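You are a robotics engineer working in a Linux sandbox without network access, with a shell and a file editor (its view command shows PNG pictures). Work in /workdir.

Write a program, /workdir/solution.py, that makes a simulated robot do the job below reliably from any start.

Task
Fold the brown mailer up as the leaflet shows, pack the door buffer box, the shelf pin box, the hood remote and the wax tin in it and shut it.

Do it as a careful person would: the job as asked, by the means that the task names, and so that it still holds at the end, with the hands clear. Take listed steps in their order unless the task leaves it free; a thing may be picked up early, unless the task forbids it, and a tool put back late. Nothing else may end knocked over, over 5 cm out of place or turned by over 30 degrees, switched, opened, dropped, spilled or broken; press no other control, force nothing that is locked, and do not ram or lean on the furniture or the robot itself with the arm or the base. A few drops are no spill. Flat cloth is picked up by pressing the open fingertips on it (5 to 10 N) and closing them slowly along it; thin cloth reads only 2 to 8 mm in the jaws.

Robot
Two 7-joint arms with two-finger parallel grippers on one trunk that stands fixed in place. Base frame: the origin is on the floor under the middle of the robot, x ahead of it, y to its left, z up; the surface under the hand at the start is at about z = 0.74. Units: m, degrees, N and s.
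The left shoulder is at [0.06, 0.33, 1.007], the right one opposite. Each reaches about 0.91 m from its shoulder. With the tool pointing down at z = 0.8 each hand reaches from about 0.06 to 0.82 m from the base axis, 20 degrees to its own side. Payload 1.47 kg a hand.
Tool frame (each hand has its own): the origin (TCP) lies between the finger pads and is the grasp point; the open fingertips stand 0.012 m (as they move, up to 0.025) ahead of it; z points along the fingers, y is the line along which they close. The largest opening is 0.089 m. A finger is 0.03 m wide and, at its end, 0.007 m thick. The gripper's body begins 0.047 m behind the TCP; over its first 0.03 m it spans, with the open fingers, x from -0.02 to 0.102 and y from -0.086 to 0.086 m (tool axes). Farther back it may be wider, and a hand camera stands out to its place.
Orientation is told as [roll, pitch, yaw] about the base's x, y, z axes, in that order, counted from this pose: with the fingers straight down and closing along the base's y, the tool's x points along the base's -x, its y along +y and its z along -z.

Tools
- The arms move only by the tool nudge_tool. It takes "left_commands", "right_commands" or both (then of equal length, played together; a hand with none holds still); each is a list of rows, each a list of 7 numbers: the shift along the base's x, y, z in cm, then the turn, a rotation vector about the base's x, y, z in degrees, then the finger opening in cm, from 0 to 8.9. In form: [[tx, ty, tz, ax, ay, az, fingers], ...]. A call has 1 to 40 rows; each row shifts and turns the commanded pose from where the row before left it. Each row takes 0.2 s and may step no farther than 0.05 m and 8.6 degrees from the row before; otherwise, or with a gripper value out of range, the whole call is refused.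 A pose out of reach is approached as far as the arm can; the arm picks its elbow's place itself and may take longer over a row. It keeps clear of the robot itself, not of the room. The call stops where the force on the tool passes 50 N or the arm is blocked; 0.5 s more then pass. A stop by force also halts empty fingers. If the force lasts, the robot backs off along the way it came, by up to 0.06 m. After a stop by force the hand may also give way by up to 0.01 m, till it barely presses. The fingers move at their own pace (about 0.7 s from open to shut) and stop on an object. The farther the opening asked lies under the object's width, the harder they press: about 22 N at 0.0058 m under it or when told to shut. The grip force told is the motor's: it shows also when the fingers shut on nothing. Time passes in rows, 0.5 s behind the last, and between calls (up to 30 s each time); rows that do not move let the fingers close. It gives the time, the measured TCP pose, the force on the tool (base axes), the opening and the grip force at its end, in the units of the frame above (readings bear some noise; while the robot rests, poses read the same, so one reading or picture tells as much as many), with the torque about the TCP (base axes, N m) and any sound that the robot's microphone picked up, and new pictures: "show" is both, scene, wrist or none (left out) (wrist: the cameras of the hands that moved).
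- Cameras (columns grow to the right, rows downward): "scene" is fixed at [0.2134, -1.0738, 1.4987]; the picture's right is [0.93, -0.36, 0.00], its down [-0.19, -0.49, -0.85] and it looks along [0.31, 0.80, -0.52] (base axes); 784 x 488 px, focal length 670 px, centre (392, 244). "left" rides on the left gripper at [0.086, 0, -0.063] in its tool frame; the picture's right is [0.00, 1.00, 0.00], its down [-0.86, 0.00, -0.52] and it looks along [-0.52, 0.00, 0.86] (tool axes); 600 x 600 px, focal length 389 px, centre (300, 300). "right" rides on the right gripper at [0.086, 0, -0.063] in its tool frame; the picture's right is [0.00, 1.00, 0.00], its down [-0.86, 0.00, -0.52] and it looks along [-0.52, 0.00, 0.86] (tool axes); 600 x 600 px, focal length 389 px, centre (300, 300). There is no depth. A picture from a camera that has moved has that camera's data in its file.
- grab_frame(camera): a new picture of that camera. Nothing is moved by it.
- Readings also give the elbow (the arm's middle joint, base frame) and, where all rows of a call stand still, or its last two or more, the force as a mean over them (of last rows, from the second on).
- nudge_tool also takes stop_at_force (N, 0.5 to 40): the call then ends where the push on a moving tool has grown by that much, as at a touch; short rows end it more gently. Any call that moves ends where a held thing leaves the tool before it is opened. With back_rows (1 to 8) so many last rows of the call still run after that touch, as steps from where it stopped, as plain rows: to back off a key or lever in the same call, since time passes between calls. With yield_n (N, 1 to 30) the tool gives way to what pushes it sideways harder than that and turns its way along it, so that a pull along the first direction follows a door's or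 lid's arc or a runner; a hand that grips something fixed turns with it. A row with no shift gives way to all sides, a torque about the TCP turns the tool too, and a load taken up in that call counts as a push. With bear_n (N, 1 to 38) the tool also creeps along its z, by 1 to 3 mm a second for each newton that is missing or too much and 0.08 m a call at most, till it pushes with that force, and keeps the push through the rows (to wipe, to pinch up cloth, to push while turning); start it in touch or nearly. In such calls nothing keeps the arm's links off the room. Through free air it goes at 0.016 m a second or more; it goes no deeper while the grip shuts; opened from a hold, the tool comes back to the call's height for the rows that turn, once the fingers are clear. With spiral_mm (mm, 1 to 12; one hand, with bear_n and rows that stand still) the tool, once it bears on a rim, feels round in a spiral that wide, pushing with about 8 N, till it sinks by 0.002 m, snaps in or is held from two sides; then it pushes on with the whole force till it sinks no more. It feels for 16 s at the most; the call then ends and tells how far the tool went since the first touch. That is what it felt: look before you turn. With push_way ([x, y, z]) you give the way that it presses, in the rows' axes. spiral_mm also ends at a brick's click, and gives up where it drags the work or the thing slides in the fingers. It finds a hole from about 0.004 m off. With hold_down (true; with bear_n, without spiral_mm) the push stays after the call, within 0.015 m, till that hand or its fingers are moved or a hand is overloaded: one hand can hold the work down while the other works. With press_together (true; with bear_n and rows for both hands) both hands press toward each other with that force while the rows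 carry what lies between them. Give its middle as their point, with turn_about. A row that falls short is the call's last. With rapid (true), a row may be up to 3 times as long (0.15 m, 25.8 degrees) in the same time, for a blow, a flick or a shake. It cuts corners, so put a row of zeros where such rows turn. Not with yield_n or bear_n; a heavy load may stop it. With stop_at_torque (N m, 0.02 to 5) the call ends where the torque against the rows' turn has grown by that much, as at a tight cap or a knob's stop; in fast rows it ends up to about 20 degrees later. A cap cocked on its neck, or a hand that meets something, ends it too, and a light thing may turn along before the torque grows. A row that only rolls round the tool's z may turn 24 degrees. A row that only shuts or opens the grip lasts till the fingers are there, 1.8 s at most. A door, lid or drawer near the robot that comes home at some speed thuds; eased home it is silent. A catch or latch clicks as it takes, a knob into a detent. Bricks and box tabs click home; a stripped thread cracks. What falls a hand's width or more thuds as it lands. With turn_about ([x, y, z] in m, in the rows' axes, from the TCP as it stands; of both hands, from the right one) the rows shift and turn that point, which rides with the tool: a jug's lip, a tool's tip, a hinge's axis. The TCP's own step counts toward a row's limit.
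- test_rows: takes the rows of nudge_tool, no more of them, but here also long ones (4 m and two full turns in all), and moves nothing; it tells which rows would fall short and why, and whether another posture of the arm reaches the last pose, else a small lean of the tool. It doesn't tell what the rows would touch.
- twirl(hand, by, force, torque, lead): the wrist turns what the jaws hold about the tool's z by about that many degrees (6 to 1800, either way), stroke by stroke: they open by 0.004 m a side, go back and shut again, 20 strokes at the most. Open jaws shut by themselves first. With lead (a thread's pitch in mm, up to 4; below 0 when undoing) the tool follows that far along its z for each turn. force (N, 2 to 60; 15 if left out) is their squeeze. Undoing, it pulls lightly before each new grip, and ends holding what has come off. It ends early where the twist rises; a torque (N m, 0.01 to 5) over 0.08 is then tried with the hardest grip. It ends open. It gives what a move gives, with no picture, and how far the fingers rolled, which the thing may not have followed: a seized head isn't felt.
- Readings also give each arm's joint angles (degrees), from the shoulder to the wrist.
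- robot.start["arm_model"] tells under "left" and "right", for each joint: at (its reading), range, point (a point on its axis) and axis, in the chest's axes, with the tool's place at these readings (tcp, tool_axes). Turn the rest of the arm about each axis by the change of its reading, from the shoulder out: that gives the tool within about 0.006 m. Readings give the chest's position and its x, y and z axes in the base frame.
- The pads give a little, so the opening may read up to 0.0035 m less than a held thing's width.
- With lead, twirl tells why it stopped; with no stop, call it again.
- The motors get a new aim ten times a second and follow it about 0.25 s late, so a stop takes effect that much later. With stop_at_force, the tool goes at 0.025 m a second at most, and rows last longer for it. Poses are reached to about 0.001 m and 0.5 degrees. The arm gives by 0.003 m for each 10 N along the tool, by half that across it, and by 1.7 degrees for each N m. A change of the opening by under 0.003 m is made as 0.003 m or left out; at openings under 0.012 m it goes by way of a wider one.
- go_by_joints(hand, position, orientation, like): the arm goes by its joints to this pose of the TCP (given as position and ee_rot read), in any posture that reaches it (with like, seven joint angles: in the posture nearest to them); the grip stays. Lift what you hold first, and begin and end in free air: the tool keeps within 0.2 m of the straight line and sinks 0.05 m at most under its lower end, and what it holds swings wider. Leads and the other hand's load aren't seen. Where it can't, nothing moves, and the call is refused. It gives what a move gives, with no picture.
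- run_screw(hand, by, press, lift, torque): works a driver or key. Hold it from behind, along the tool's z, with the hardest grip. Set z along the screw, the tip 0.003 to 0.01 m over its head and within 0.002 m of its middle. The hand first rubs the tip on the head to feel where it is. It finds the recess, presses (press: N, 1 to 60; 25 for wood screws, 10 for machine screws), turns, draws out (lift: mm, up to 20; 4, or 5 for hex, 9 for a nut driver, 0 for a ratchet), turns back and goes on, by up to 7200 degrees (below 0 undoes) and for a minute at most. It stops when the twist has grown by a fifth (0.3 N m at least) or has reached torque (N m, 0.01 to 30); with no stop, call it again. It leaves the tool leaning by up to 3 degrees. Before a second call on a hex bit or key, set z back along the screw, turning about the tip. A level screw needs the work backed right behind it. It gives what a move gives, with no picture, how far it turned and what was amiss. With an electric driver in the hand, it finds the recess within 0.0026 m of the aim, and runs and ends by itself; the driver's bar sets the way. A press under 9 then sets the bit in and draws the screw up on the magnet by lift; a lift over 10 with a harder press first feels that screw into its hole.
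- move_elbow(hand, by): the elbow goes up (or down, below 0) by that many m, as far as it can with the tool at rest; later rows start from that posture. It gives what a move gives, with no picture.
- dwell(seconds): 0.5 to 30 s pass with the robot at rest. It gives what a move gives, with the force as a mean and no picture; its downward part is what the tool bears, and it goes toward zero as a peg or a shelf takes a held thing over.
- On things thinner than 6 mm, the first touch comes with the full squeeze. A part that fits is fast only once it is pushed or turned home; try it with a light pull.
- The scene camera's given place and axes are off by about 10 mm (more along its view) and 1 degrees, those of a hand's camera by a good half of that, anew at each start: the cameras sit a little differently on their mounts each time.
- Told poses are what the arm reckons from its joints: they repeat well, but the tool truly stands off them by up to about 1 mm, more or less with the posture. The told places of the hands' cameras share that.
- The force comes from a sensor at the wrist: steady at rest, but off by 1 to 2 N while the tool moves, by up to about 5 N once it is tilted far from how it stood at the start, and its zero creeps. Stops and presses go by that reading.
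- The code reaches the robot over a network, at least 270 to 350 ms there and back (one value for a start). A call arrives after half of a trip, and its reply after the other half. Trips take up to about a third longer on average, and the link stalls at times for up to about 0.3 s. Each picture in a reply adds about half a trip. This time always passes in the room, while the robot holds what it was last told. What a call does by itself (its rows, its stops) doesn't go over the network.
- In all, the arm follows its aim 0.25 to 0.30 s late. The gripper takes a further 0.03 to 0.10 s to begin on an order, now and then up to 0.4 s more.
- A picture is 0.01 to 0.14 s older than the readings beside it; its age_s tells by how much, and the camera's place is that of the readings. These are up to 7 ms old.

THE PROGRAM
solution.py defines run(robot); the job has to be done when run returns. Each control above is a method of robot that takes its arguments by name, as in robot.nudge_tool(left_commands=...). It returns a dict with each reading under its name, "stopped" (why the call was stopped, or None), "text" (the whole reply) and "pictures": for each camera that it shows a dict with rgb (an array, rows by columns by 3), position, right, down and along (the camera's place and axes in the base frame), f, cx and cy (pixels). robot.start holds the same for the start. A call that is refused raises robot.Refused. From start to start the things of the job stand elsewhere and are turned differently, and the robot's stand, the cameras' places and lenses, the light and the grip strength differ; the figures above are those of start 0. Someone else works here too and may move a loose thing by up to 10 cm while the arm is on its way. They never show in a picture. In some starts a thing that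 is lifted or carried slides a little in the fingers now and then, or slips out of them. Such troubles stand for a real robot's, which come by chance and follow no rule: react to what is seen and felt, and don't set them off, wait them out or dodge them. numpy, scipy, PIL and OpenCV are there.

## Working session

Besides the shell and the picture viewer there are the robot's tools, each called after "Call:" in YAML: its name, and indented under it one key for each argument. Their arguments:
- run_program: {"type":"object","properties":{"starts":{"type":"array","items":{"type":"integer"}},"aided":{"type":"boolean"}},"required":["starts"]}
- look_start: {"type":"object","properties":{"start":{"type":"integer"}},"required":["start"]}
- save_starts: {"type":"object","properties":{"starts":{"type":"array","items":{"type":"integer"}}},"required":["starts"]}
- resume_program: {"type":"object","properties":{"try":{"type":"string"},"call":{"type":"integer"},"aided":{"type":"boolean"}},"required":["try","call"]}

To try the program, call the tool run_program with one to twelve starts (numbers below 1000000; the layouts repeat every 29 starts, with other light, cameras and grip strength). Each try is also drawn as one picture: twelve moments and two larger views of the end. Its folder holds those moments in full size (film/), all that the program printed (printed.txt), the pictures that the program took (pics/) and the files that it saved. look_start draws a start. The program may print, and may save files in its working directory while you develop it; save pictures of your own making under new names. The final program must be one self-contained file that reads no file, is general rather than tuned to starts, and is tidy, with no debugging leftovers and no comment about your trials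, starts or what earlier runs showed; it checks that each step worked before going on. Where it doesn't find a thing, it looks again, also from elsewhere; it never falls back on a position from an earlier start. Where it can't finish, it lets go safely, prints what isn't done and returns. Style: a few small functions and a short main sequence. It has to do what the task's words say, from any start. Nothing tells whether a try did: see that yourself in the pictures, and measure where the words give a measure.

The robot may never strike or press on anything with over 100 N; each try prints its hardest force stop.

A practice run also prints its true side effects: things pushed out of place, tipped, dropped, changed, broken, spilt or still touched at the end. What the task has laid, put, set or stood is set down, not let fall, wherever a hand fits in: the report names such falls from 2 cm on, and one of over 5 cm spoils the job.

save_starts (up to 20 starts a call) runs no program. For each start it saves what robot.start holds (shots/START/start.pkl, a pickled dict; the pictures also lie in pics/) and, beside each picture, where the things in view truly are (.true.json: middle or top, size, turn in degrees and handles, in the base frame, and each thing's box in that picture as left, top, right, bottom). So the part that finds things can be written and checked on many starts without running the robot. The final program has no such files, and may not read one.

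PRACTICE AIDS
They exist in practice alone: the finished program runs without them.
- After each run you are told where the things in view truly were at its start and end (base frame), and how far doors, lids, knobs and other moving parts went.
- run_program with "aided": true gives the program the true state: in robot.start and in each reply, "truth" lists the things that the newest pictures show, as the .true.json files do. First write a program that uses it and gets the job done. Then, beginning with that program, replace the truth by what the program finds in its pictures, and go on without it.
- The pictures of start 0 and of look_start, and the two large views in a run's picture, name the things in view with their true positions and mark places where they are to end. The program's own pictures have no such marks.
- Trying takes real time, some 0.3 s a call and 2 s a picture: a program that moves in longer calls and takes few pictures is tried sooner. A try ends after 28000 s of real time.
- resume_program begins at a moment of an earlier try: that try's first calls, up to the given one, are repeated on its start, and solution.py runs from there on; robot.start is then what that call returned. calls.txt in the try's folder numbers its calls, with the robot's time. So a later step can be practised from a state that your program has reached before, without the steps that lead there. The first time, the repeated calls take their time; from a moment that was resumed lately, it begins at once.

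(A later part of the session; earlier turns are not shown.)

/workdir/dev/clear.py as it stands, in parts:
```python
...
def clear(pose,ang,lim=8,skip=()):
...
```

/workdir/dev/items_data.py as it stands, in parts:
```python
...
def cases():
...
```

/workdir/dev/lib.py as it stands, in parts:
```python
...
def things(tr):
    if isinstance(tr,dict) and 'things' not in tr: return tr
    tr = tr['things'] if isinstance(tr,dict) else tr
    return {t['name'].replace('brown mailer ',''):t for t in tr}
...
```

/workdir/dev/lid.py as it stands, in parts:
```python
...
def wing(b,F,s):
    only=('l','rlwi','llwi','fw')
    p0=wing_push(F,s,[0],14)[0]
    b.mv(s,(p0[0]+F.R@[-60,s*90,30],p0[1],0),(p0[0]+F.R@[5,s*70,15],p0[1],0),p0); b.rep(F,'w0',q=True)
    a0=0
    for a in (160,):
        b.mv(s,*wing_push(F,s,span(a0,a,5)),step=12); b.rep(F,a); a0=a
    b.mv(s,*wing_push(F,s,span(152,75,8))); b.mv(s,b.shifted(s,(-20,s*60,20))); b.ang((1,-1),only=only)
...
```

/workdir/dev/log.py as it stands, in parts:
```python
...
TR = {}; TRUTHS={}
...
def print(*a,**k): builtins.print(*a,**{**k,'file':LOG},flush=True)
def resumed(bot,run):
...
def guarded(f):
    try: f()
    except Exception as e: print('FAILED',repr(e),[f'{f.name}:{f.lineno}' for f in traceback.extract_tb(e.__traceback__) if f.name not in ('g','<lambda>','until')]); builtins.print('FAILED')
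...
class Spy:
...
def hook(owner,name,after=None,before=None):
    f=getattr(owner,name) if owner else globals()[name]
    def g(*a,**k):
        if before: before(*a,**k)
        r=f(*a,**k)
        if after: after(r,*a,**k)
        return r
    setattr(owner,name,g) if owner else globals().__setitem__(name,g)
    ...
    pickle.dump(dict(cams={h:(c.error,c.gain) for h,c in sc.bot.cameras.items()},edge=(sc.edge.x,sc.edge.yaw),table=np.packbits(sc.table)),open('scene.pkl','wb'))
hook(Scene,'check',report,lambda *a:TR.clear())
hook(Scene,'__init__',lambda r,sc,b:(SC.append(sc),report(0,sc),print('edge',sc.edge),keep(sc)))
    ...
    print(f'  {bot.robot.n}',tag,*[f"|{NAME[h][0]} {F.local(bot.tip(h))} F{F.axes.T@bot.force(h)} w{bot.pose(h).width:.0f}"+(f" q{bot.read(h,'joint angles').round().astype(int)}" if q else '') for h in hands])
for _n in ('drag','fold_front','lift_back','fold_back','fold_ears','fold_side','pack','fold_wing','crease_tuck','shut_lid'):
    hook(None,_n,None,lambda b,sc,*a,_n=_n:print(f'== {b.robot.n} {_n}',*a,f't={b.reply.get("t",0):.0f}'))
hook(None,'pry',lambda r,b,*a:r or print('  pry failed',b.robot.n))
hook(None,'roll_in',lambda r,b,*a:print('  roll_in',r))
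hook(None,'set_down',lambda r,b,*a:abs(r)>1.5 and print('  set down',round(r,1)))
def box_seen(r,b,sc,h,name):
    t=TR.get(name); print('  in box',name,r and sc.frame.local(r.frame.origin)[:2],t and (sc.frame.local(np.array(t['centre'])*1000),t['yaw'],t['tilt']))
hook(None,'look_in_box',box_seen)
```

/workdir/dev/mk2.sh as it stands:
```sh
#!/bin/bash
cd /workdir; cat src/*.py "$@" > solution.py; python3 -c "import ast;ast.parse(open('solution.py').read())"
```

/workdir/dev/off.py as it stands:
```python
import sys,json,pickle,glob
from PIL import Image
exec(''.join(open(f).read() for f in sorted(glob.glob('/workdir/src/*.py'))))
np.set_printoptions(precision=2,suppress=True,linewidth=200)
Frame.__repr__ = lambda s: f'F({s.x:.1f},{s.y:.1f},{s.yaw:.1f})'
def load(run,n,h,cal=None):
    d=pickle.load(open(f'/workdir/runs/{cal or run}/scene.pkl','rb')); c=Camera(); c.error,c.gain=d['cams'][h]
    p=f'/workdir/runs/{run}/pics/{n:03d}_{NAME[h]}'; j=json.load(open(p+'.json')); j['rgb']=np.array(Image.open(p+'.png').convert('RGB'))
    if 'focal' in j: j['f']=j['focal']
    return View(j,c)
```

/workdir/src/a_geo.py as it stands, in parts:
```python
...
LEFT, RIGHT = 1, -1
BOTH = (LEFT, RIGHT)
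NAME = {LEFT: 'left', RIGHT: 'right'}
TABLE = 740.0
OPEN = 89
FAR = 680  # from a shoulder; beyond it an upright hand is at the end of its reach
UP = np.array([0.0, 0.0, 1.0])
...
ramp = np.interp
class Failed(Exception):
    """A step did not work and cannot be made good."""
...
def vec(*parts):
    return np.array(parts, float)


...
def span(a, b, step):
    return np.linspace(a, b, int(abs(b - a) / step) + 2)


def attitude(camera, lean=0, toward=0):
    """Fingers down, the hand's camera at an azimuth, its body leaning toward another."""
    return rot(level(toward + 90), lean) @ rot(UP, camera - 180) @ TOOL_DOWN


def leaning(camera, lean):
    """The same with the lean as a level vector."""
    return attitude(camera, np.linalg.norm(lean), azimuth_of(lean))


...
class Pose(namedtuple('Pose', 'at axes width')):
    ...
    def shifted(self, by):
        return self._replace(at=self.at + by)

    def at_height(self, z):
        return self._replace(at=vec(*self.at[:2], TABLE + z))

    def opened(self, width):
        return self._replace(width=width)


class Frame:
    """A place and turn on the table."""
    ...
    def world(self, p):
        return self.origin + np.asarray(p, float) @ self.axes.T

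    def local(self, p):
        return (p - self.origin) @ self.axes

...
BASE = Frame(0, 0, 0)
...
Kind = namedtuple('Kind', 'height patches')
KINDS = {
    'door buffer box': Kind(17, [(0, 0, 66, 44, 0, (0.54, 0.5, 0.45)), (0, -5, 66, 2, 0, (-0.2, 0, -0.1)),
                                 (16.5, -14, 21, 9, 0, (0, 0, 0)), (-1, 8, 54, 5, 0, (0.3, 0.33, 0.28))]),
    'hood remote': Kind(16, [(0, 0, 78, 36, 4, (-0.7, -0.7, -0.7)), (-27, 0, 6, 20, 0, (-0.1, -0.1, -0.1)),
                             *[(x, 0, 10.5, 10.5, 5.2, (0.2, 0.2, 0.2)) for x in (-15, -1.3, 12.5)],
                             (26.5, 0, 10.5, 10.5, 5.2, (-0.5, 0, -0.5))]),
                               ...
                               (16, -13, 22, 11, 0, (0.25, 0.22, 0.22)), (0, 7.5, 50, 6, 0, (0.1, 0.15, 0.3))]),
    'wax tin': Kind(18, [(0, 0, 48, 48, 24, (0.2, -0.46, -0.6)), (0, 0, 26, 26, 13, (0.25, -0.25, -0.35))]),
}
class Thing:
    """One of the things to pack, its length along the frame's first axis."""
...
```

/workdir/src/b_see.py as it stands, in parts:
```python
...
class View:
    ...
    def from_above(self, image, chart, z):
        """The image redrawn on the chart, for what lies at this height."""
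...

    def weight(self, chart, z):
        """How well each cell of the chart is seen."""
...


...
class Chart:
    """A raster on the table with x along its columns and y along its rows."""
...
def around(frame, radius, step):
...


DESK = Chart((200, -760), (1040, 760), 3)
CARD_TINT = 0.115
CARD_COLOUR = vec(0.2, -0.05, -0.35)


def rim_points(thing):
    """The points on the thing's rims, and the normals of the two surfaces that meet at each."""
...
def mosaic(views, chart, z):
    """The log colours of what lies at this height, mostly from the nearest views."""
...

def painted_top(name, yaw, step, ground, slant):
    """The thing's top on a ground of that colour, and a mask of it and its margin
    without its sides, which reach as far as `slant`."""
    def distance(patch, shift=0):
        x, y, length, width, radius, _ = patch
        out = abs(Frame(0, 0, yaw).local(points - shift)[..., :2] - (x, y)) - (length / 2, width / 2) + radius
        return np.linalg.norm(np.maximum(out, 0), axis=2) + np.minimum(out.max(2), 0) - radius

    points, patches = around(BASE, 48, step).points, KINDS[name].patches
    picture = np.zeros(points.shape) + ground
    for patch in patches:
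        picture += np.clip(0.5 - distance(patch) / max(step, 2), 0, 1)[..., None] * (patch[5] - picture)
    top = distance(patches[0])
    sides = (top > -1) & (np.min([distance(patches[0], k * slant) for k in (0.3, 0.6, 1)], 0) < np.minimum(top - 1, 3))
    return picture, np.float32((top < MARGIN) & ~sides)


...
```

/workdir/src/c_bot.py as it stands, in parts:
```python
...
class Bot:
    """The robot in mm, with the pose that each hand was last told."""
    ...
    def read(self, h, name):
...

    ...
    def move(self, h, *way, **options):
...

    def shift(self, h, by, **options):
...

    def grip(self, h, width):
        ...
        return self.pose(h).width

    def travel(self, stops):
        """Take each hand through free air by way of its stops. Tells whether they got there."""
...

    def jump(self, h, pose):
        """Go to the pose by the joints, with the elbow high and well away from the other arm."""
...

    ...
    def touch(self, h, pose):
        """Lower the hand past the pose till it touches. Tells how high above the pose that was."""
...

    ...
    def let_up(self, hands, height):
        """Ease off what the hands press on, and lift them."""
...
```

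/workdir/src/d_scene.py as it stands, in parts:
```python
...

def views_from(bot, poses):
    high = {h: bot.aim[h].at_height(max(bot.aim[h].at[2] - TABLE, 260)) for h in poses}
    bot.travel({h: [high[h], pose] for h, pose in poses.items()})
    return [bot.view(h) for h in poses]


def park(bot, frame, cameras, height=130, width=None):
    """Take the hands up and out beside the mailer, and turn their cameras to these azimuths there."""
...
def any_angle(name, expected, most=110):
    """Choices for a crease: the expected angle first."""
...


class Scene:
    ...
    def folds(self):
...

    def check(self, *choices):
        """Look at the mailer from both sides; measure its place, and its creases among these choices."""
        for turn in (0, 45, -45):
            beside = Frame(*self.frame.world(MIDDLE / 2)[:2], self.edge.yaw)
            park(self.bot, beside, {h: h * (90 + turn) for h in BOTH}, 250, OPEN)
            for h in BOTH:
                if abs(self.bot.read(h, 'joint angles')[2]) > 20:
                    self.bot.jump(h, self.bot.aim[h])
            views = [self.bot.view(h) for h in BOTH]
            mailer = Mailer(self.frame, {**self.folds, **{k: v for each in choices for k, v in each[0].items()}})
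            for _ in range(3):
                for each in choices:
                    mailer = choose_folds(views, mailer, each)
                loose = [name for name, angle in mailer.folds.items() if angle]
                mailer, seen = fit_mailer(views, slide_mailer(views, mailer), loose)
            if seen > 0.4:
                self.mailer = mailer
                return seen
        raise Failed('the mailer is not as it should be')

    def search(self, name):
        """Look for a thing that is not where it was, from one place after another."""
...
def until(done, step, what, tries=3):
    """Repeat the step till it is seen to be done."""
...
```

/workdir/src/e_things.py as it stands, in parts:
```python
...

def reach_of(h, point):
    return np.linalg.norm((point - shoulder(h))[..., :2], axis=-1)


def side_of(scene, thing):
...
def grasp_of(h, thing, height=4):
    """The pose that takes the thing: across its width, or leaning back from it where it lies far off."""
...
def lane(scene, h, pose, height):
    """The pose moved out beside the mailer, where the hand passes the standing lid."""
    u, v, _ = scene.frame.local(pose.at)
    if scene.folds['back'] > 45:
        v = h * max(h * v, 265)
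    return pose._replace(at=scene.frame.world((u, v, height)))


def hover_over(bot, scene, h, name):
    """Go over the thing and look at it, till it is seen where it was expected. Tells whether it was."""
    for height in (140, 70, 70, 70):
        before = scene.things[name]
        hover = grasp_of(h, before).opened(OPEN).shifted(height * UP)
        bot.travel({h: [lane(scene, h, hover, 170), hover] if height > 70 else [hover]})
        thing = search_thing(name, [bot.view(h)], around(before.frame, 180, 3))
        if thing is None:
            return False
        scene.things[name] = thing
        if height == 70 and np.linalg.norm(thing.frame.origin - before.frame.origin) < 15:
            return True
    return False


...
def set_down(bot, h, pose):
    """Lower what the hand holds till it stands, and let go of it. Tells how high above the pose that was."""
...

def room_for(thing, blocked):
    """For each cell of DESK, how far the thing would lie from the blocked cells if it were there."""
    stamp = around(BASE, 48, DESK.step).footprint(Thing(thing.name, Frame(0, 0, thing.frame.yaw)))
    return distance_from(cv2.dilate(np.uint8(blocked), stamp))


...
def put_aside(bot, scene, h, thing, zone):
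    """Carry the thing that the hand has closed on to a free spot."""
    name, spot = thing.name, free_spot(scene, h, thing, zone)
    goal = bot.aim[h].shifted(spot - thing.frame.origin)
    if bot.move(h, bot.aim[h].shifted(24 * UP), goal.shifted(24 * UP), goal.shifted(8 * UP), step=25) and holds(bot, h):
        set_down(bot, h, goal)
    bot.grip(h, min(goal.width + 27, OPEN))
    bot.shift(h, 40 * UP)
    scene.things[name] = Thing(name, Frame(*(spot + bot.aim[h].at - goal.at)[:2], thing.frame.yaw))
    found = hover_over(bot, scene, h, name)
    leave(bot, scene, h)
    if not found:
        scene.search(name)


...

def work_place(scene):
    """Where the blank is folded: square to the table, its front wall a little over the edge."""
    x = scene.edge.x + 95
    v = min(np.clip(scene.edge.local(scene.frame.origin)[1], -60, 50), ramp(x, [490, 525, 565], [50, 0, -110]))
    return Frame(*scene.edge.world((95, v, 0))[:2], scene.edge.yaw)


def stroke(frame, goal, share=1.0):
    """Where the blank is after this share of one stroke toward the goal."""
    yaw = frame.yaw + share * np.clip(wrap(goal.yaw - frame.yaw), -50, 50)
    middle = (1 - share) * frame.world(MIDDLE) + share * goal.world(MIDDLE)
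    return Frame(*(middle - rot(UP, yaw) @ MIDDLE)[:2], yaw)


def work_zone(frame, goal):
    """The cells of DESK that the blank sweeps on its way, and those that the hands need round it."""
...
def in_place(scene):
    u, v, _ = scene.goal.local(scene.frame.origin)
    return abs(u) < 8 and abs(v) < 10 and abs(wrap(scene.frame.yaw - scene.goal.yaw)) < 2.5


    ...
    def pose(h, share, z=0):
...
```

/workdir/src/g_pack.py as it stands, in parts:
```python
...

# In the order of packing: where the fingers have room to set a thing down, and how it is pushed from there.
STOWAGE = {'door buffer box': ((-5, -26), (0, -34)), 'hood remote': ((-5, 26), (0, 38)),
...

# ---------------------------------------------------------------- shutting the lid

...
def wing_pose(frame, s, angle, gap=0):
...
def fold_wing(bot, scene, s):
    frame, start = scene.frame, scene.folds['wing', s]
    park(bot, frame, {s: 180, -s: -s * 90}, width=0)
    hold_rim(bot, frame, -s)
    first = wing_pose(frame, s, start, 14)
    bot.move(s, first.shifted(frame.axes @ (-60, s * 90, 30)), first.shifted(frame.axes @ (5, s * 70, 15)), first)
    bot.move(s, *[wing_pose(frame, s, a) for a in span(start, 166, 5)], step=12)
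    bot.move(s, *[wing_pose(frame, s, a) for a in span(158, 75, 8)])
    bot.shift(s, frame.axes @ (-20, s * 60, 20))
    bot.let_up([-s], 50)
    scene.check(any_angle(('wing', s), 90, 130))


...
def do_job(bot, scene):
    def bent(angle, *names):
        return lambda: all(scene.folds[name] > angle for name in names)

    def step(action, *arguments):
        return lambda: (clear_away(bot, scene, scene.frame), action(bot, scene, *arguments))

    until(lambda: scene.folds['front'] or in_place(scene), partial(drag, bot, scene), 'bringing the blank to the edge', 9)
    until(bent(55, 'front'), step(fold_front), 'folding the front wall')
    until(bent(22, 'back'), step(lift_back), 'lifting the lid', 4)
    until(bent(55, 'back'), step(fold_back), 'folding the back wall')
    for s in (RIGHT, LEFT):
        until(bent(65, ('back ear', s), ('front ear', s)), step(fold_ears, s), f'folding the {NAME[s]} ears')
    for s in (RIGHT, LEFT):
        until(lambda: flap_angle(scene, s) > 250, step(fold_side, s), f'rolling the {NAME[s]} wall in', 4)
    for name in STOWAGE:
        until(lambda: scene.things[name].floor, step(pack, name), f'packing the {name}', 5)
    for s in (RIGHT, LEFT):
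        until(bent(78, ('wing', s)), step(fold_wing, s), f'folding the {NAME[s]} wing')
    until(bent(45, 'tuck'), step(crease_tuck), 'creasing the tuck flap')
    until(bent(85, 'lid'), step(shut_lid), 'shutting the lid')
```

```bash
cd /workdir && python3 - <<'E'
p='/workdir/src/b_see.py'; s=open(p).read()
a=s.index('def painted_top(')
s=s[:a]+'''def painted(name, yaw, step, ground, slant):
    """The thing seen from above on a ground of that colour, its sides reaching as far as `slant`;
    and how far each cell lies outside of it."""
    def distance(patch, shift=0):
        x, y, length, width, radius, _ = patch
        out = abs(Frame(0, 0, yaw).local(points - shift)[..., :2] - (x, y)) - (length / 2, width / 2) + radius
        return np.linalg.norm(np.maximum(out, 0), axis=2) + np.minimum(out.max(2), 0) - radius

    points, (body, *marks) = around(BASE, 60, step).points, KINDS[name].patches
    outside = np.min([distance(body, k * slant) for k in np.linspace(0, 1, 5)], 0)
    picture = np.zeros(points.shape) + ground
    for patch, cells in [(body, outside)] + [(mark, distance(mark)) for mark in marks]:
        picture += np.clip(0.5 - cells / max(step, 2), 0, 1)[..., None] * (patch[5] - picture)
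    return np.float32(picture @ HUES), outside


def edges_of(image):
    """The image's gradients, all of much the same strength, so that shadows count for little."""
    slopes = np.dstack(np.gradient(cv2.GaussianBlur(image, (0, 0), 1), axis=(0, 1)))
    return slopes / (np.linalg.norm(slopes, axis=2, keepdims=True) + 0.03)


def correlation(image, picture, mask):
    """For each cell of the image, how well what lies round it correlates with the masked picture."""
    mask = np.float32(mask / mask.sum())
    picture = picture - np.tensordot(mask, picture)
    shared = sum(cv2.filter2D(image[..., c], -1, mask * picture[..., c]) for c in range(image.shape[2]))
    varied = cv2.filter2D(np.sum(image ** 2, 2), -1, mask) - np.sum(cv2.filter2D(image, -1, mask) ** 2, 2)
    return shared / np.sqrt((abs(varied) + 0.005) * np.tensordot(mask, picture ** 2).sum())


def matches(name, views, chart, yaws, floor, slant=0 * UP):
    """Yield the frames where the painted thing is most like the pictures, and how much."""
    image, scores = mosaic(views, chart, floor + KINDS[name].height) @ HUES, []
    edges = edges_of(image)
    for yaw in yaws:
        picture, outside = painted(name, yaw, chart.step, (CARD_COLOUR if floor else 0) + SHADE, slant)
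        score = correlation(image, picture, outside < 6)
        if slant.any():
            score = 0.4 * score + 0.6 * correlation(edges, edges_of(picture), outside < 3)
        scores.append(score)
    scores, turns = np.max(scores, 0), np.argmax(scores, 0)
    for _ in range(4):
        cell = np.unravel_index(scores.argmax(), scores.shape)
        yield Frame(*chart.points[cell][:2], yaws[turns[cell]]), scores[cell]
        scores[np.linalg.norm(chart.points - chart.points[cell], axis=2) < 40] = -1


def search_thing(name, views, chart, floor=0):
    """The thing, searched for coarsely on the chart and then finely, or None if it is not seen."""
    height, no_turn, found = KINDS[name].height, name == 'wax tin', []
    for rough, _ in matches(name, views, chart, [0] if no_turn else np.arange(0, 360, 12), floor):
        yaws = [0] if no_turn else rough.yaw + np.add.outer((0, 180), np.arange(-12, 13, 2)).ravel()
        for view in sorted(views, key=lambda view: -view.weight(around(rough, 36, 12), floor + height).min())[:2]:
            sight = view.place - rough.origin
            found.append(next(matches(name, [view], around(rough, 64, 1), yaws, floor,
                                      sight * (1, 1, 0) * height / sight[2])))
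        if max(score for _, score in found) > 0.65:
            break
    frame, score = max(found, key=lambda each: each[1])
    return Thing(name, frame, floor) if score > 0.52 else None
'''
s=s.replace('''CARD_COLOUR = vec(0.2, -0.05, -0.35)
''','''CARD_COLOUR = vec(0.2, -0.05, -0.35)
SHADE = -0.2
HUES = np.float32([(0.3, 0.3, 0.3), (1, 0, -1), (-0.7, 1.4, -0.7)]).T
''')
open(p,'w').write(s)
E
cat > /tmp/t.py <<'E'
exec(open('/workdir/dev/items_data.py').read())
import time
res={n:([],[],[]) for n in KINDS}; t0=time.time()
for tag,n,w,F,fl,ok in cases():
    if not ok and hash(tag+n)%3: continue
    ch=around(F,200,3) if ok else DESK
    for rough,_ in matches(n,[w],ch,[0] if n=='wax tin' else np.arange(0,360,12),fl):
        yaws=[0] if n=='wax tin' else rough.yaw+np.add.outer((0,180),np.arange(-12,13,4)).ravel(); sight=w.place-rough.origin
        f,sc=next(matches(n,[w],around(rough,64,1),yaws,fl,sight*(1,1,0)*KINDS[n].height/sight[2])); e=np.hypot(f.x-F.x,f.y-F.y)
        if e<6:
            if ok: res[n][0].append(sc); res[n][1].append(e)
        else:
            res[n][2].append(sc)
            if sc>.5: print('false',tag,n,f,F,sc)
        if ':' in tag and (e<6 or sc>.35): print('   ',tag,f,round(sc,2))
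print(round(time.time()-t0))
for n,(a,e,b) in res.items(): print('  ',n,len(a),'true',np.sort(a)[:4],np.median(a).round(2),'err',np.sort(e)[-3:],'false',np.sort(b)[-4:])
E
timeout 560 python3 /tmp/t.py
```

```text
false 192.5 door buffer box F(420.0,-206.0,92.0) F(865.0,-226.0,-99.0) 0.50524795
false 228.1 door buffer box F(538.0,-239.0,208.0) F(532.0,-242.0,-153.0) 0.6388055
false 228.1 door buffer box F(425.0,-386.0,180.0) F(532.0,-242.0,-153.0) 0.50761724
    29:297 F(456.0,-201.0,176.0) 0.69
    29:297 F(425.0,-332.0,452.0) 0.42
    29:297 F(406.0,-44.0,272.0) 0.35
    29:299 F(458.0,-201.0,176.0) 0.59
    29:299 F(449.0,-293.0,376.0) 0.4
    29:299 F(523.0,-206.0,88.0) 0.45
    29:299 F(456.0,-201.0,176.0) 0.5
    29:301 F(458.0,-201.0,176.0) 0.58
    29:301 F(518.0,-236.0,264.0) 0.42
    29:301 F(427.0,-269.0,88.0) 0.43
    29:301 F(347.0,-289.0,368.0) 0.41
    62:367 F(463.0,-110.0,0.0) 0.61
    62:367 F(458.0,-322.0,24.0) 0.35
183
   door buffer box 10 true [0.5  0.58 0.59 0.59] 0.65 err [3.61 4.   4.  ] false [0.5  0.51 0.51 0.64]
   hood remote 8 true [0.49 0.6  0.61 0.79] 0.8 err [2.   2.   2.24] false [0.42 0.43 0.43 0.46]
   shelf pin box 11 true [0.66 0.69 0.7  0.71] 0.72 err [1.41 1.41 2.  ] false [0.41 0.41 0.42 0.45]
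   wax tin 7 true [0.56 0.59 0.6  0.66] 0.66 err [2.24 2.83 3.16] false [0.42 0.43 0.44 0.47]
```

```bash
cd /workdir && cat > /tmp/t.py <<'E'
exec(open('/workdir/dev/items_data.py').read())
rows=[]
for name in KINDS:
    ims=[]
    for tag,n,w,F,fl,ok in cases():
        if n==name and ok:
            ch=Chart((-54,-42),(54,42),0.6); ch.points=F.world(ch.points-UP*TABLE)
            im=(np.exp(w.from_above(w.colours,ch,KINDS[n].height))*90).clip(0,255).astype('u1')
            L,W=KINDS[n].patches[0][2:4]
            for sx in (1,-1):
                for sy in (1,-1): cv2.circle(im,(int(90+sx*L/2/.6),int(70+sy*W/2/.6)),1,(0,255,0),-1)
            ims.append(im[::-1])
    rows.append(np.hstack((ims+ims)[:7]))
Image.fromarray(np.vstack(rows)).save('/tmp/m.png')
E
python3 /tmp/t.py
```

```text
(no output)
```

View /tmp/m.png

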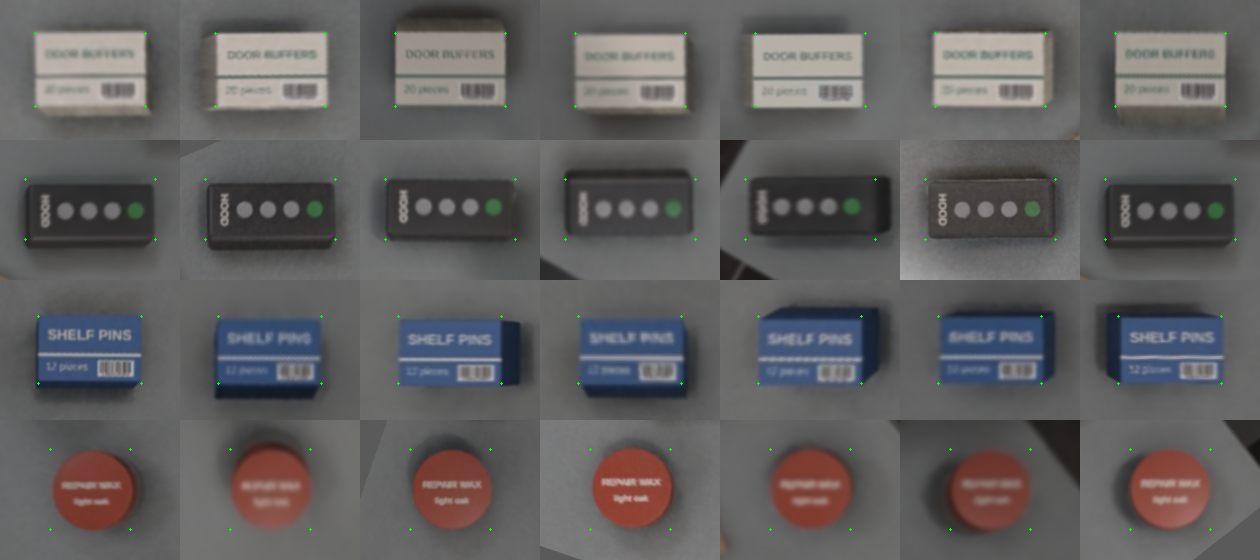

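```bash
cd /workdir && python3 - <<'E'
p='/workdir/src/b_see.py'; s=open(p).read()
s=s.replace('''    points, (body, *marks) = around(BASE, 60, step).points, KINDS[name].patches
    outside = np.min([distance(body, k * slant) for k in np.linspace(0, 1, 5)], 0)
    picture = np.zeros(points.shape) + ground
    for patch, cells in [(body, outside)] + [(mark, distance(mark)) for mark in marks]:
        picture += np.clip(0.5 - cells / max(step, 2), 0, 1)[..., None] * (patch[5] - picture)
''','''    points, patches = around(BASE, 60, step).points, KINDS[name].patches
    outside = np.min([distance(patches[0], k * slant) for k in np.linspace(0, 1, 5)], 0)
    picture = np.zeros(points.shape) + ground
    for cells, colour in [(outside + 0.5, vec(*patches[0][5]) - 0.45)] + [(distance(each), each[5]) for each in patches]:
        picture += np.clip(0.5 - cells / max(step, 2), 0, 1)[..., None] * (colour - picture)
''')
open(p,'w').write(s)
p='/workdir/src/a_geo.py'; s=open(p).read()
s=s.replace("Kind(18, [(0, 0, 48, 48, 24, (0.2, -0.46, -0.6)), (0, 0, 26, 26, 13, (0.25, -0.25, -0.35))])","Kind(18, [(0, 0, 48, 48, 24, (0.2, -0.46, -0.6))])")
open(p,'w').write(s)
E
cat > /tmp/t.py <<'E'
exec(open('/workdir/dev/items_data.py').read())
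import time
res={n:([],[],[]) for n in KINDS}; t0=time.time()
for i,(tag,n,w,F,fl,ok) in enumerate(cases()):
    if not ok and i%3: continue
    ch=around(F,200,3) if ok else DESK
    for k,(rough,_) in enumerate(matches(n,[w],ch,[0] if n=='wax tin' else np.arange(0,360,12),fl)):
        yaws=[0] if n=='wax tin' else rough.yaw+np.add.outer((0,180),np.arange(-12,13,4)).ravel(); sight=w.place-rough.origin
        f,sc=next(matches(n,[w],around(rough,64,1),yaws,fl,sight*(1,1,0)*KINDS[n].height/sight[2])); e=np.hypot(f.x-F.x,f.y-F.y)
        if e<8:
            if ok and k==0: res[n][0].append(sc); res[n][1].append(e)
            elif ok: print('late',tag,n,k,sc)
        else:
            res[n][2].append(sc)
            if sc>.5: print('false',tag,n,f,F,sc)
        if ':' in tag and (e<6 or sc>.45): print('   ',tag,f,round(sc,2))
print(round(time.time()-t0))
for n,(a,e,b) in res.items(): print('  ',n,len(a),'true',np.sort(a)[:4],np.median(a).round(2),'err',np.sort(e)[-3:],'false',np.sort(b)[-4:])
E
timeout 560 python3 /tmp/t.py
```

```text
late 29.3 hood remote 1 0.54970646
late 29.3 hood remote 2 0.40079546
false 29.5 hood remote F(950.0,709.0,244.0) F(654.0,-322.0,196.0) 0.5174738
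false 29.5 hood remote F(943.0,695.0,64.0) F(654.0,-322.0,196.0) 0.50696504
false 228.1 door buffer box F(421.0,-386.0,180.0) F(532.0,-242.0,-153.0) 0.51774085
    29:297 F(458.0,-201.0,176.0) 0.77
    29:299 F(458.0,-201.0,176.0) 0.69
    29:299 F(524.0,-206.0,88.0) 0.47
late 29:299 door buffer box 3 0.55600214
    29:299 F(457.0,-201.0,176.0) 0.56
    29:301 F(459.0,-201.0,176.0) 0.67
    62:367 F(463.0,-110.0,0.0) 0.6
222
   door buffer box 10 true [0.67 0.69 0.77 0.79] 0.8 err [1.41 2.   2.  ] false [0.5  0.5  0.5  0.52]
   hood remote 6 true [0.6  0.79 0.8  0.81] 0.8 err [2.   2.   2.24] false [0.44 0.46 0.51 0.52]
   shelf pin box 11 true [0.82 0.83 0.83 0.83] 0.84 err [1.41 1.41 1.41] false [0.41 0.42 0.42 0.43]
   wax tin 7 true [0.63 0.64 0.65 0.66] 0.66 err [1.41 2.24 2.24] false [0.43 0.44 0.45 0.46]
```

```bash
cd /workdir && sed -i 's/for _, score in found) > 0.65:/for _, score in found) > 0.62:/; s/if score > 0.52 else None/if score > 0.55 else None/' src/b_see.py && cat > /tmp/t.py <<'E'
exec(open('/workdir/dev/off.py').read())
for f in sorted(glob.glob('/workdir/runs/05[06]_*/scene.pkl')):
    d=pickle.load(open(f,'rb')); sh=DESK.points.shape[:2]; T=np.unpackbits(d['table'])[:sh[0]*sh[1]].reshape(sh)>0
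    c=int((d['edge'][0]+80-200)/3); y=DESK.points[T[:,c],c,1]; r=DESK.points[T][:,0]
    print(f.split('/')[-2],np.round(d['edge'],1),y.min(),y.max(),r.max())
E
python3 /tmp/t.py; sed -n 1,65p dev/clear.py | head -30
```

```text
050_start126 [488.4   0.3] -568.0 482.0 1037.0
050_start192 [389.3   0.3] -415.0 635.0 1037.0
050_start23 [388.9  -0.1] -370.0 674.0 1037.0
050_start29 [389.8  -0.1] -520.0 527.0 1037.0
050_start62 [388.9   0.5] -418.0 629.0 1037.0
056_start126 [488.5   0.3] -571.0 482.0 1037.0
056_start192 [388.9   0.1] -418.0 632.0 1037.0
056_start260 [389.6   0.2] -469.0 581.0 1037.0
056_start29 [389.3   0.1] -520.0 530.0 1037.0
056_start62 [389.    0.4] -418.0 629.0 1037.0
056_start95 [388.    0.2] -370.0 683.0 1037.0
import numpy as np, cv2
from scipy.spatial import cKDTree
from lib import *
def mir(P,s): return [(u,s*v) for u,v in P]
PAN={'base':(None,(0,0),(1,0),[(-59,-98.3),(59,-98.3),(59,98.3),(-59,98.3)]),
 'fw':('base',(-59,0),(-1,0),[(-59,-95),(-121,-95),(-121,95),(-59,95)]),
 'bw':('base',(59,0),(1,0),[(59,-95),(122,-95),(122,95),(59,95)]),
 'l':('bw',(122,0),(1,0),[(122,-87),(237,-87),(237,87),(122,87)]),
 'tf':('l',(237,0),(1,0),[(237,-82.5),(275,-82.5),(289,-77),(295,-62),(295,62),(289,77),(275,82.5),(237,82.5)])}
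for n,s in (('l',1),('r',-1)):
    E=[(61,95),(119,95),(117,125),(104,149.5),(61,149.5)]
    PAN[n+'fe']=('fw',(0,s*95),(0,s),mir([(-u,v) for u,v in E],s)); PAN[n+'be']=('bw',(0,s*95),(0,s),mir(E,s))
    PAN[n+'wi']=('l',(0,s*86.5),(0,s),mir([(124,86.5),(128,106),(139,124),(156,137),(175,141.5),(213,141.5),(231,86.5)],s))
    PAN[n+'ow']=('base',(0,s*98.3),(0,s),mir([(-60,98.3),(60,98.3),(60,161.4),(-60,161.4)],s))
    PAN[n+'wt']=(n+'ow',(0,s*161.4),(0,s),mir([(-57,161.4),(57,161.4),(57,168.1),(-57,168.1)],s))
    PAN[n+'iw']=(n+'wt',(0,s*168.1),(0,s),mir([(-56.5,168.1),(56.5,168.1),(53.5,229),(-53.5,229)],s))
def fill(poly,d=2.5):
    P=np.array(poly,'f4'); lo,hi=P.min(0),P.max(0)
    g=[(u,v) for u in np.arange(lo[0],hi[0],d) for v in np.arange(lo[1],hi[1],d) if cv2.pointPolygonTest(P,(float(u),float(v)),False)>=0]
    for a,b in zip(P,np.roll(P,1,0)): g+=list(np.linspace(a,b,int(np.linalg.norm(a-b)/1.5)+2))
    return np.c_[np.array(g),np.full(len(g),1.5)]
PTS={k:fill(v[3]) for k,v in PAN.items()}
def place(ang):
    T={}
    for k,(par,h,o,_) in PAN.items():
        R,t=T[par] if par else (np.eye(3),np.zeros(3)); h=np.array([*h,1.5]); Q=rot(np.cross([*o,0],[0,0,1]),ang.get(k,0))
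        T[k]=(R@Q,t+R@(h-Q@h))
    return T
def panels(ang): return {k:PTS[k]@R.T+t for k,(R,t) in place(ang).items()}
def loft(secs,d=4):
```

```bash
cd /workdir && python3 - <<'E'
p='/workdir/src/e_things.py'; s=open(p).read()
s=s.replace("v = h * max(h * v, 265)","v = h * max(h * v, LANE)")
s=s.replace('''def reach_of(h, point):''','''LANE = 280  # this far beside the mailer's middle a hand can turn without meeting the standing lid


def reach_of(h, point):''')
a=s.index('def hover_over'); b=s.index('def room_for')
s=s[:a]+'''def crowded(scene, thing):
    """Whether the thing lies too near the box or its lid for the hand to take it."""
    u, v, _ = scene.frame.local(thing.frame.origin)
    return scene.folds['back'] > 45 and (np.hypot(u - 59, max(abs(v) - 141, 0)) < 108 or abs(u) < 90 and abs(v) < 185)


def hover_over(bot, scene, h, name):
    """Go over the thing and look at it, till it is seen where it was expected. Tells whether it was."""
    for height in (140, 70, 70, 70):
        before = scene.things[name]
        if crowded(scene, before):
            break
        hover = grasp_of(h, before).opened(OPEN).shifted(height * UP)
        bot.travel({h: [lane(scene, h, hover, 170), hover] if height > 70 else [hover]})
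        thing = search_thing(name, [bot.view(h)], around(before.frame, 180, 3))
        if thing is None:
            break
        scene.things[name] = thing
        if height == 70 and np.linalg.norm(thing.frame.origin - before.frame.origin) < 15:
            return True
    return False


def leave(bot, scene, h):
    """Take the empty hand up from a thing on the table and back beside the mailer."""
    risen = bot.aim[h].at_height(170)
    bot.travel({h: [risen, lane(scene, h, risen, 170)]})


def slide(bot, h, thing, by, axes):
    """Slide the thing under a fingertip that bears lightly on its top."""
    top = BASE.pose(BASE.local(thing.frame.origin) + (thing.floor + KINDS[thing.name].height + 4) * UP, axes)
    bot.move(h, top.at_height(bot.aim[h].at[2] - TABLE), top.shifted(70 * UP))
    if bot.move(h, top.shifted(8 * UP), stop_at_force=3):
        bot.touch(h, top)
        bot.move(h, *4 * [bot.aim[h]], bot.aim[h].shifted(by), step=6, bear_n=4, push_way=[0, 0, -1])
    bot.let_up([h], 110)


def pull_out(bot, scene, h, thing):
    """Draw a thing away from the box, the hand leaning clear of the wall and the wing."""
    frame = scene.frame
    u, v, _ = frame.local(thing.frame.origin)
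    park(bot, frame, {h: h * 90}, 190, 0)
    slide(bot, h, thing, frame.axes @ (0, h * (LANE - 15) - v, 0),
          frame.axes @ attitude(h * 90, 25, h * (105 if u < 59 else 70)))


def pick(bot, scene, name, height=4):
    """Close a hand on the thing. Gives that hand and the thing as it lay."""
    for _ in range(6):
        h = side_of(scene, scene.things[name])
        if crowded(scene, scene.things[name]):
            pull_out(bot, scene, h, scene.things[name])
        elif hover_over(bot, scene, h, name):
            grasp = grasp_of(h, scene.things[name], height)
            wide = grasp.opened(min(grasp.width + 24, OPEN))
            bot.travel({h: [wide.shifted(28 * UP)]})
            if bot.move(h, wide, step=5, stop_at_force=8) and abs(bot.grip(h, grasp.width - 7) - grasp.width + 1) < 3.5:
                return h, scene.things[name]
            bot.grip(h, wide.width)
        leave(bot, scene, h)
        scene.search(name)
    raise Failed(f'the {name} could not be taken')


def holds(bot, h):
    return bot.pose(h).width > bot.aim[h].width + 2


def lower(bot, h, pose):
    """Lower what the hand holds till it stands. Tells how high above the pose that was."""
    bot.move(h, pose.shifted(-5 * UP), step=4, stop_at_force=3)
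    return bot.pose(h).at[2] - pose.at[2]


'''+s[b:]
s=s.replace("        set_down(bot, h, goal)\n","        lower(bot, h, goal)\n")
a=s.index('def work_place'); b=s.index('def stroke')
s=s[:a]+'''def work_place(scene):
    """Where the blank is folded: square to the table, its front wall over the edge and its lid in reach."""
    edge = scene.edge
    u = np.clip(510 - edge.x, 52, 95)
    right_end = edge.local(DESK.points[scene.table])[:, 1].min()
    v = np.clip(edge.local(scene.frame.origin)[1], max(right_end + LANE + 65, -60), 50)
    return Frame(*edge.world((u, min(v, ramp(edge.x + u, [490, 510, 540], [50, 0, -100])), 0))[:2], edge.yaw)


'''+s[b:]
s=s.replace("abs(u) < 8 and abs(v) < 10","-8 < u < 6 and abs(v) < 10")
open(p,'w').write(s)

p='/workdir/src/g_pack.py'; s=open(p).read()
a=s.index('# In the order of packing'); b=s.index('# ---------------------------------------------------------------- shutting')
s=s[:a]+'''# In the order of packing: where the fingers have room to set a thing down, and where it is pushed to from there.
STOWAGE = {'hood remote': (vec(-5, 26, 0), vec(-5, 61, 0)), 'door buffer box': (vec(-5, -25, 0), vec(-5, -57, 0)),
           'shelf pin box': (vec(-2, 4, 0), vec(33, 4, 0)), 'wax tin': (vec(-21, 4, 0), vec(-21, 4, 0))}


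def push_home(bot, frame, h, thing):
    """Push the thing along the box's floor with shut fingers, from where it was set down to its place."""
    spot, place = STOWAGE[thing.name]
    way = np.sign(place - spot)
    if way.any():
        axes, behind = attitude(h * 90, 12, 0) if way[0] else attitude(180), 8 * UP - way * (thing.width / 2 + 12)
        start = frame.pose(spot + behind - way * (3 if way[0] else 6), axes)
        bot.move(h, start.shifted(28 * UP))
        if bot.move(h, start, step=10, stop_at_force=8):
            bot.move(h, frame.pose(place + behind, axes), step=10, stop_at_force=8)
            bot.shift(h, -8 * frame.axes @ way)


def find_packed(bot, scene, h, name):
    """Take the hand up out of the box and see where the thing is: in there, or else on the table."""
    frame, aim = scene.frame, bot.aim[h]
    bot.move(h, aim.shifted(frame.axes @ (-5, 0, 45)), aim.shifted(frame.axes @ (-15, 0, 0)).at_height(190))
    bot.travel({h: [frame.pose((-15, 0, 145), attitude(180), OPEN)]})
    view = bot.view(h)
    scene.check()
    for floor in (3, 20):
        thing = search_thing(name, [view], around(frame, 120, 3), floor)
        if thing and all(abs(scene.frame.local(thing.frame.origin))[:2] < (50, 85)):
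            scene.things[name] = thing
            return
    scene.search(name)


def set_in(bot, frame, h, goal):
    """Carry what the hand holds round the lid and over the wall, and lower it to the goal.
    Where that fails, stand it on the table again. Tells whether it stands on the box's floor."""
    lifted, high = bot.aim[h].shifted(32 * UP), goal.at[2] - TABLE + 76
    lane = [lifted._replace(at=frame.world((u, h * LANE, lifted.at[2] - TABLE)), axes=axes)
            for u, axes in ((frame.local(lifted.at)[0], lifted.axes), (-10, goal.axes))]
    over = [lane[1].at_height(high), goal.shifted(frame.axes @ (-12, 0, 76)), goal.at_height(high)]
    if bot.move(h, lifted) and bot.travel({h: lane}) and bot.move(h, *over) and holds(bot, h):
        height = lower(bot, h, goal)
        if height < 22:
            return height < 12
    if holds(bot, h):
        bot.move(h, bot.aim[h].at_height(high), over[0], lane[1])
        lower(bot, h, lane[1].shifted(-32 * UP))
    return False


def carry_in(bot, scene, name):
    frame, (spot, place) = scene.frame, STOWAGE[name]
    h, thing = pick(bot, scene, name, 7)
    if reach_of(h, thing.frame.origin) > FAR:
        return put_aside(bot, scene, h, thing, work_zone(frame, frame))
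    goal = frame.pose(spot + 10 * UP, attitude(h * 90 if place[0] > spot[0] else 180), thing.width)
    stands = set_in(bot, frame, h, goal.opened(bot.aim[h].width))
    bot.grip(h, thing.width + 5)
    if stands:
        bot.shift(h, 30 * UP)
        push_home(bot, frame, h, thing)
    find_packed(bot, scene, h, name)


def put_right(bot, scene, name):
    """Bring a thing that lies at the wrong place in the box to its own."""
    frame, thing, h = scene.frame, scene.things[name], RIGHT
    u, v, _ = frame.local(thing.frame.origin)
    park(bot, frame, {h: 180}, 160, 0)
    slide(bot, h, thing, frame.world(STOWAGE[name][0]) - thing.frame.origin,
          frame.axes @ leaning(180, [ramp(u, [-10, 35], [0, -18]), ramp(v, [-70, -45, 45, 70], [14, 0, 0, -14])]))
    bot.travel({h: [frame.pose((-15, 0, 120), attitude(h * 90 if name == 'shelf pin box' else 180))]})
    push_home(bot, frame, h, thing)
    find_packed(bot, scene, h, name)


def pack(bot, scene, name):
    until(lambda: scene.things[name].floor, partial(carry_in, bot, scene, name), f'packing the {name}', 6)
    if np.linalg.norm(scene.frame.local(scene.things[name].frame.origin) - STOWAGE[name][1]) > 14:
        put_right(bot, scene, name)


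'''+s[b:]
s=s.replace("span(start, 166, 5)], step=12)\n    bot.move(s, *[wing_pose(frame, s, a) for a in span(158, 75, 8)])","span(start, 163, 5)], step=12)\n    bot.move(s, *[wing_pose(frame, s, a) for a in span(155, 70, 8)])")
s=s.replace("any_angle(('wing', s), 90, 130)","any_angle(('wing', s), 86, 130)").replace("until(bent(78, ('wing', s))","until(bent(72, ('wing', s))")
a=s.index('    for name in STOWAGE:')
s=s[:a]+'''    for name in STOWAGE:
        until(lambda: scene.things[name].floor, partial(pack, bot, scene, name), f'packing the {name}')
    for s in (RIGHT, LEFT):
        until(bent(72, ('wing', s)), partial(fold_wing, bot, scene, s), f'folding the {NAME[s]} wing')
    until(bent(45, 'tuck'), partial(crease_tuck, bot, scene), 'creasing the tuck flap')
    until(bent(85, 'lid'), partial(shut_lid, bot, scene), 'shutting the lid')
'''
open(p,'w').write(s)

p='/workdir/src/d_scene.py'; s=open(p).read()
s=s.replace('''    bot.travel({h: [high[h], pose] for h, pose in poses.items()})
    return [bot.view(h) for h in poses]
''','''    bot.travel({h: [high[h], pose] for h, pose in poses.items()})
    return both_views(bot)
''').replace('''            for h in BOTH:
                if abs(self.bot.read(h, 'joint angles')[2]) > 20:
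                    self.bot.jump(h, self.bot.aim[h])
            views = [self.bot.view(h) for h in BOTH]
''','''            views = both_views(self.bot)
''').replace('''def views_from(''','''def both_views(bot):
    """Pictures from both hands, which are in free air. An elbow that has wandered off is brought back first."""
    for h in BOTH:
        if abs(bot.read(h, 'joint angles')[2]) > 20:
            bot.jump(h, bot.aim[h])
    return [bot.view(h) for h in BOTH]


def views_from(''')
open(p,'w').write(s)

p='/workdir/dev/log.py'; s=open(p).read()
s=s.replace("hook(None,'set_down',lambda r,b,*a:abs(r)>1.5 and print('  set down',round(r,1)))","hook(None,'lower',lambda r,b,*a:abs(r)>2.5 and print('  lowered',round(r,1)))")
s=s.replace("""    t=TR.get(name); print('  in box',name,r and sc.frame.local(r.frame.origin)[:2],t and""","""    r=sc.things[name]; t=TR.get(name); print('  in box',name,r.floor,sc.frame.local(r.frame.origin)[:2],t and""").replace("hook(None,'look_in_box',box_seen)","hook(None,'find_packed',box_seen)")
s=s.replace("'fold_side','pack',","'fold_side','carry_in','put_right','pull_out',").replace("print(f'== {b.robot.n} {_n}',*a,","print(f'== {b.robot.n} {_n}',*[x for x in a if not isinstance(x,Thing)],")
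s=s.replace("hook(Scene,'check',report,lambda *a:TR.clear())","hook(Scene,'check',report,lambda *a:[TR.pop(k) for k in list(TR) if k not in KINDS])")
open(p,'w').write(s)
E
cat > dev/x.py <<'E'
def run(robot):
    bot=Bot(Spy(robot))
    def f():
        scene=resumed(bot,'056_start29'); scene.check()
        do_job(bot,scene); builtins.print('DONE')
    guarded(f)
E
dev/mk2.sh dev/log.py dev/x.py; sed -n 218,226p runs/056_start29/calls.txt | cut -c1-150;  grep -n "^#223" runs/056_start29/log.txt
```

```text
218 557.7 s nudge_tool
219 559.6 s nudge_tool
220 568.5 s nudge_tool
221 569.9 s nudge_tool
222 570.2 s grab_frame
223 570.8 s grab_frame
224 574.4 s nudge_tool
225 574.8 s grab_frame
226 577.3 s nudge_tool
23:#223 F(494.8,-63.4,-2.7) 0.97 err[-0.2  0.6 -0.1] f=89/-99 b=89/89 l=2/-99 feL=84/-99 beL=88/-99 oL=92/90 toL=91/89 iL=90/90 feR=88/-99 beR=88/90 oR=89/90 toR=91/93 iR=90/86
```

```bash
cd /workdir && cat >> dev/log.py <<'E'
def boxed(sc):
    sc.mailer.folds.update({'front':90,'back':90,**{(n,s):89 for n in ('front ear','back ear','outer','top','inner') for s in BOTH}}); return sc
E
sed -i "s/scene=resumed(bot,'056_start29')/scene=boxed(resumed(bot,'056_start29'))/" dev/x.py && dev/mk2.sh dev/log.py dev/x.py
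```

```text
(no output)
```

Call:
resume_program:
  try: "056_start29"
  call: 223
  aided: true

```text
start 29: the program ran to its end; ended at 741 s after 51 calls; force stops 0; side effects: none; picture: runs/058_start29/film.png
truly, at the start (base frame, m): brown mailer middle [0.529, -0.102, 0.741], turned -99.0 degrees; door buffer box middle [0.627, -0.422, 0.748], turned -73.0 degrees; brown mailer inside top [0.533, -0.103, 0.743], turned -99.0 degrees; shelf pin box middle [0.659, 0.282, 0.749], turned 52.0 degrees; hood remote middle [0.654, -0.322, 0.748], turned 106.0 degrees; wax tin middle [0.744, 0.078, 0.749], turned 146.0 degrees; brown mailer right wall top middle [0.502, -0.265, 0.741], turned to 0.0 degrees (shut 90.0, open 0.0); brown mailer right outer wall middle [0.507, -0.231, 0.741], turned to -0.0 degrees (shut 90.0, open 0.0); brown mailer right inner wall middle [0.496, -0.299, 0.741], turned to 0.0 degrees (shut 90.0, open 0.0); brown mailer right front ear middle [0.421, -0.207, 0.741], turned to -0.0 degrees (shut 90.0, open 0.0); brown mailer right back ear middle [0.597, -0.237, 0.741], turned to 0.0 degrees (shut 90.0, open 0.0); brown mailer front wall middle [0.44, -0.088, 0.741], turned to 0.0 degrees (shut 90.0, open 0.0); brown mailer back wall middle [0.618, -0.117, 0.741], turned to -0.0 degrees (shut 90.0, open 0.0); brown mailer right lid wing middle [0.688, -0.241, 0.741], turned to 0.0 degrees (shut 90.0, open 0.0); brown mailer left front ear middle [0.461, 0.032, 0.741], turned to -0.0 degrees (shut 90.0, open 0.0); brown mailer lid middle [0.706, -0.132, 0.741], turned to -0.0 degrees (shut 90.0, open 0.0)
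truly, at the end (base frame, m): brown mailer middle [0.495, -0.064, 0.741], turned -93.0 degrees; door buffer box middle [0.627, -0.422, 0.748], turned -73.0 degrees; shelf pin box middle [0.659, 0.282, 0.749], turned 52.0 degrees; hood remote middle [0.491, -0.001, 0.751], turned -92.0 degrees; wax tin middle [0.678, 0.136, 0.749], turned 147.0 degrees; brown mailer right wall top middle [0.49, -0.159, 0.804], turned to 92.8 degrees (shut 90.0, open 0.0); brown mailer right outer wall middle [0.49, -0.163, 0.773], turned to 89.6 degrees (shut 90.0, open 0.0); brown mailer front wall middle [0.435, -0.062, 0.773], turned to 89.2 degrees (shut 90.0, open 0.0); brown mailer back wall middle [0.554, -0.067, 0.773], turned to 89.1 degrees (shut 90.0, open 0.0); brown mailer left wall top middle [0.499, 0.031, 0.805], turned to 88.9 degrees (shut 90.0, open 0.0); brown mailer left outer wall middle [0.499, 0.034, 0.773], turned to 89.6 degrees (shut 90.0, open 0.0)
truly, parts that move: brown mailer right wall top turns from 90 (shut) to 0 (open) degrees: 0 at the start, -0.1 to 94 on the way, 92.8 at the end; brown mailer right outer wall turns from 90 (shut) to 0 (open) degrees: -0 at the start, -0 to 91.3 on the way, 89.6 at the end; brown mailer right inner wall turns from 90 (shut) to 0 (open) degrees: 0 at the start, 0 to 109.8 on the way, 86.5 at the end; brown mailer right front ear turns from 90 (shut) to 0 (open) degrees: -0 at the start, -1.3 to 132.2 on the way, 89.5 at the end; brown mailer right back ear turns from 90 (shut) to 0 (open) degrees: 0 at the start, -1.1 to 132.8 on the way, 89.5 at the end; brown mailer front wall turns from 90 (shut) to 0 (open) degrees: 0 at the start, 0 to 135.1 on the way, 89.2 at the end; brown mailer back wall turns from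 90 (shut) to 0 (open) degrees: -0 at the start, -0 to 89.1 on the way, 89.1 at the end; brown mailer right lid wing turns from 90 (shut) to 0 (open) degrees: 0 at the start, -1.5 to 11.1 on the way, 1.3 at the end
FAILED
```

```bash
cd /workdir; cat > dev/lg.sh <<'E'
#!/bin/bash
# lg.sh run [regex of folds to hide]
sed -E "s/ (${2:-XX})=[-0-9]+\/[-0-9]+//g; s/\/-99//g; s/the commanded pose is now the measured one//; s/  +/ /g" /workdir/runs/$1/log.txt | cut -c1-190
E
chmod +x dev/lg.sh; dev/lg.sh 058_start29 '[fb]e[LR]|[oi][LR]|to[LR]'
```

```text
#3 F(495.0,-64.0,-2.6) 0.00 err[0. 0. 0.] b=89/89
#6 F(495.0,-63.4,-2.8) 0.95 err[ 0. 0.6 -0.2] f=88 b=91/89
== 6 carry_in hood remote t=574
 lowered 5.0
#31 F(494.9,-63.4,-2.8) 0.96 err[-0.1 0.6 -0.2] f=89/89 b=91/89
 not seen hood remote [0.491, -0.001, 0.751]
 not seen hood remote [0.491, -0.001, 0.751]
 not seen hood remote [0.491, -0.001, 0.751]
 not seen hood remote [0.491, -0.001, 0.751]
 not seen hood remote [0.491, -0.001, 0.751]
 not seen hood remote [0.491, -0.001, 0.751]
 not seen hood remote [0.491, -0.001, 0.751]
 not seen hood remote [0.491, -0.001, 0.751]
FAILED Failed('the hood remote was not found') ['guarded:1502', 'f:1599', 'do_job:1476', 'pack:1355', 'carry_in:1339', 'find_packed:1308', 'search:785']
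```

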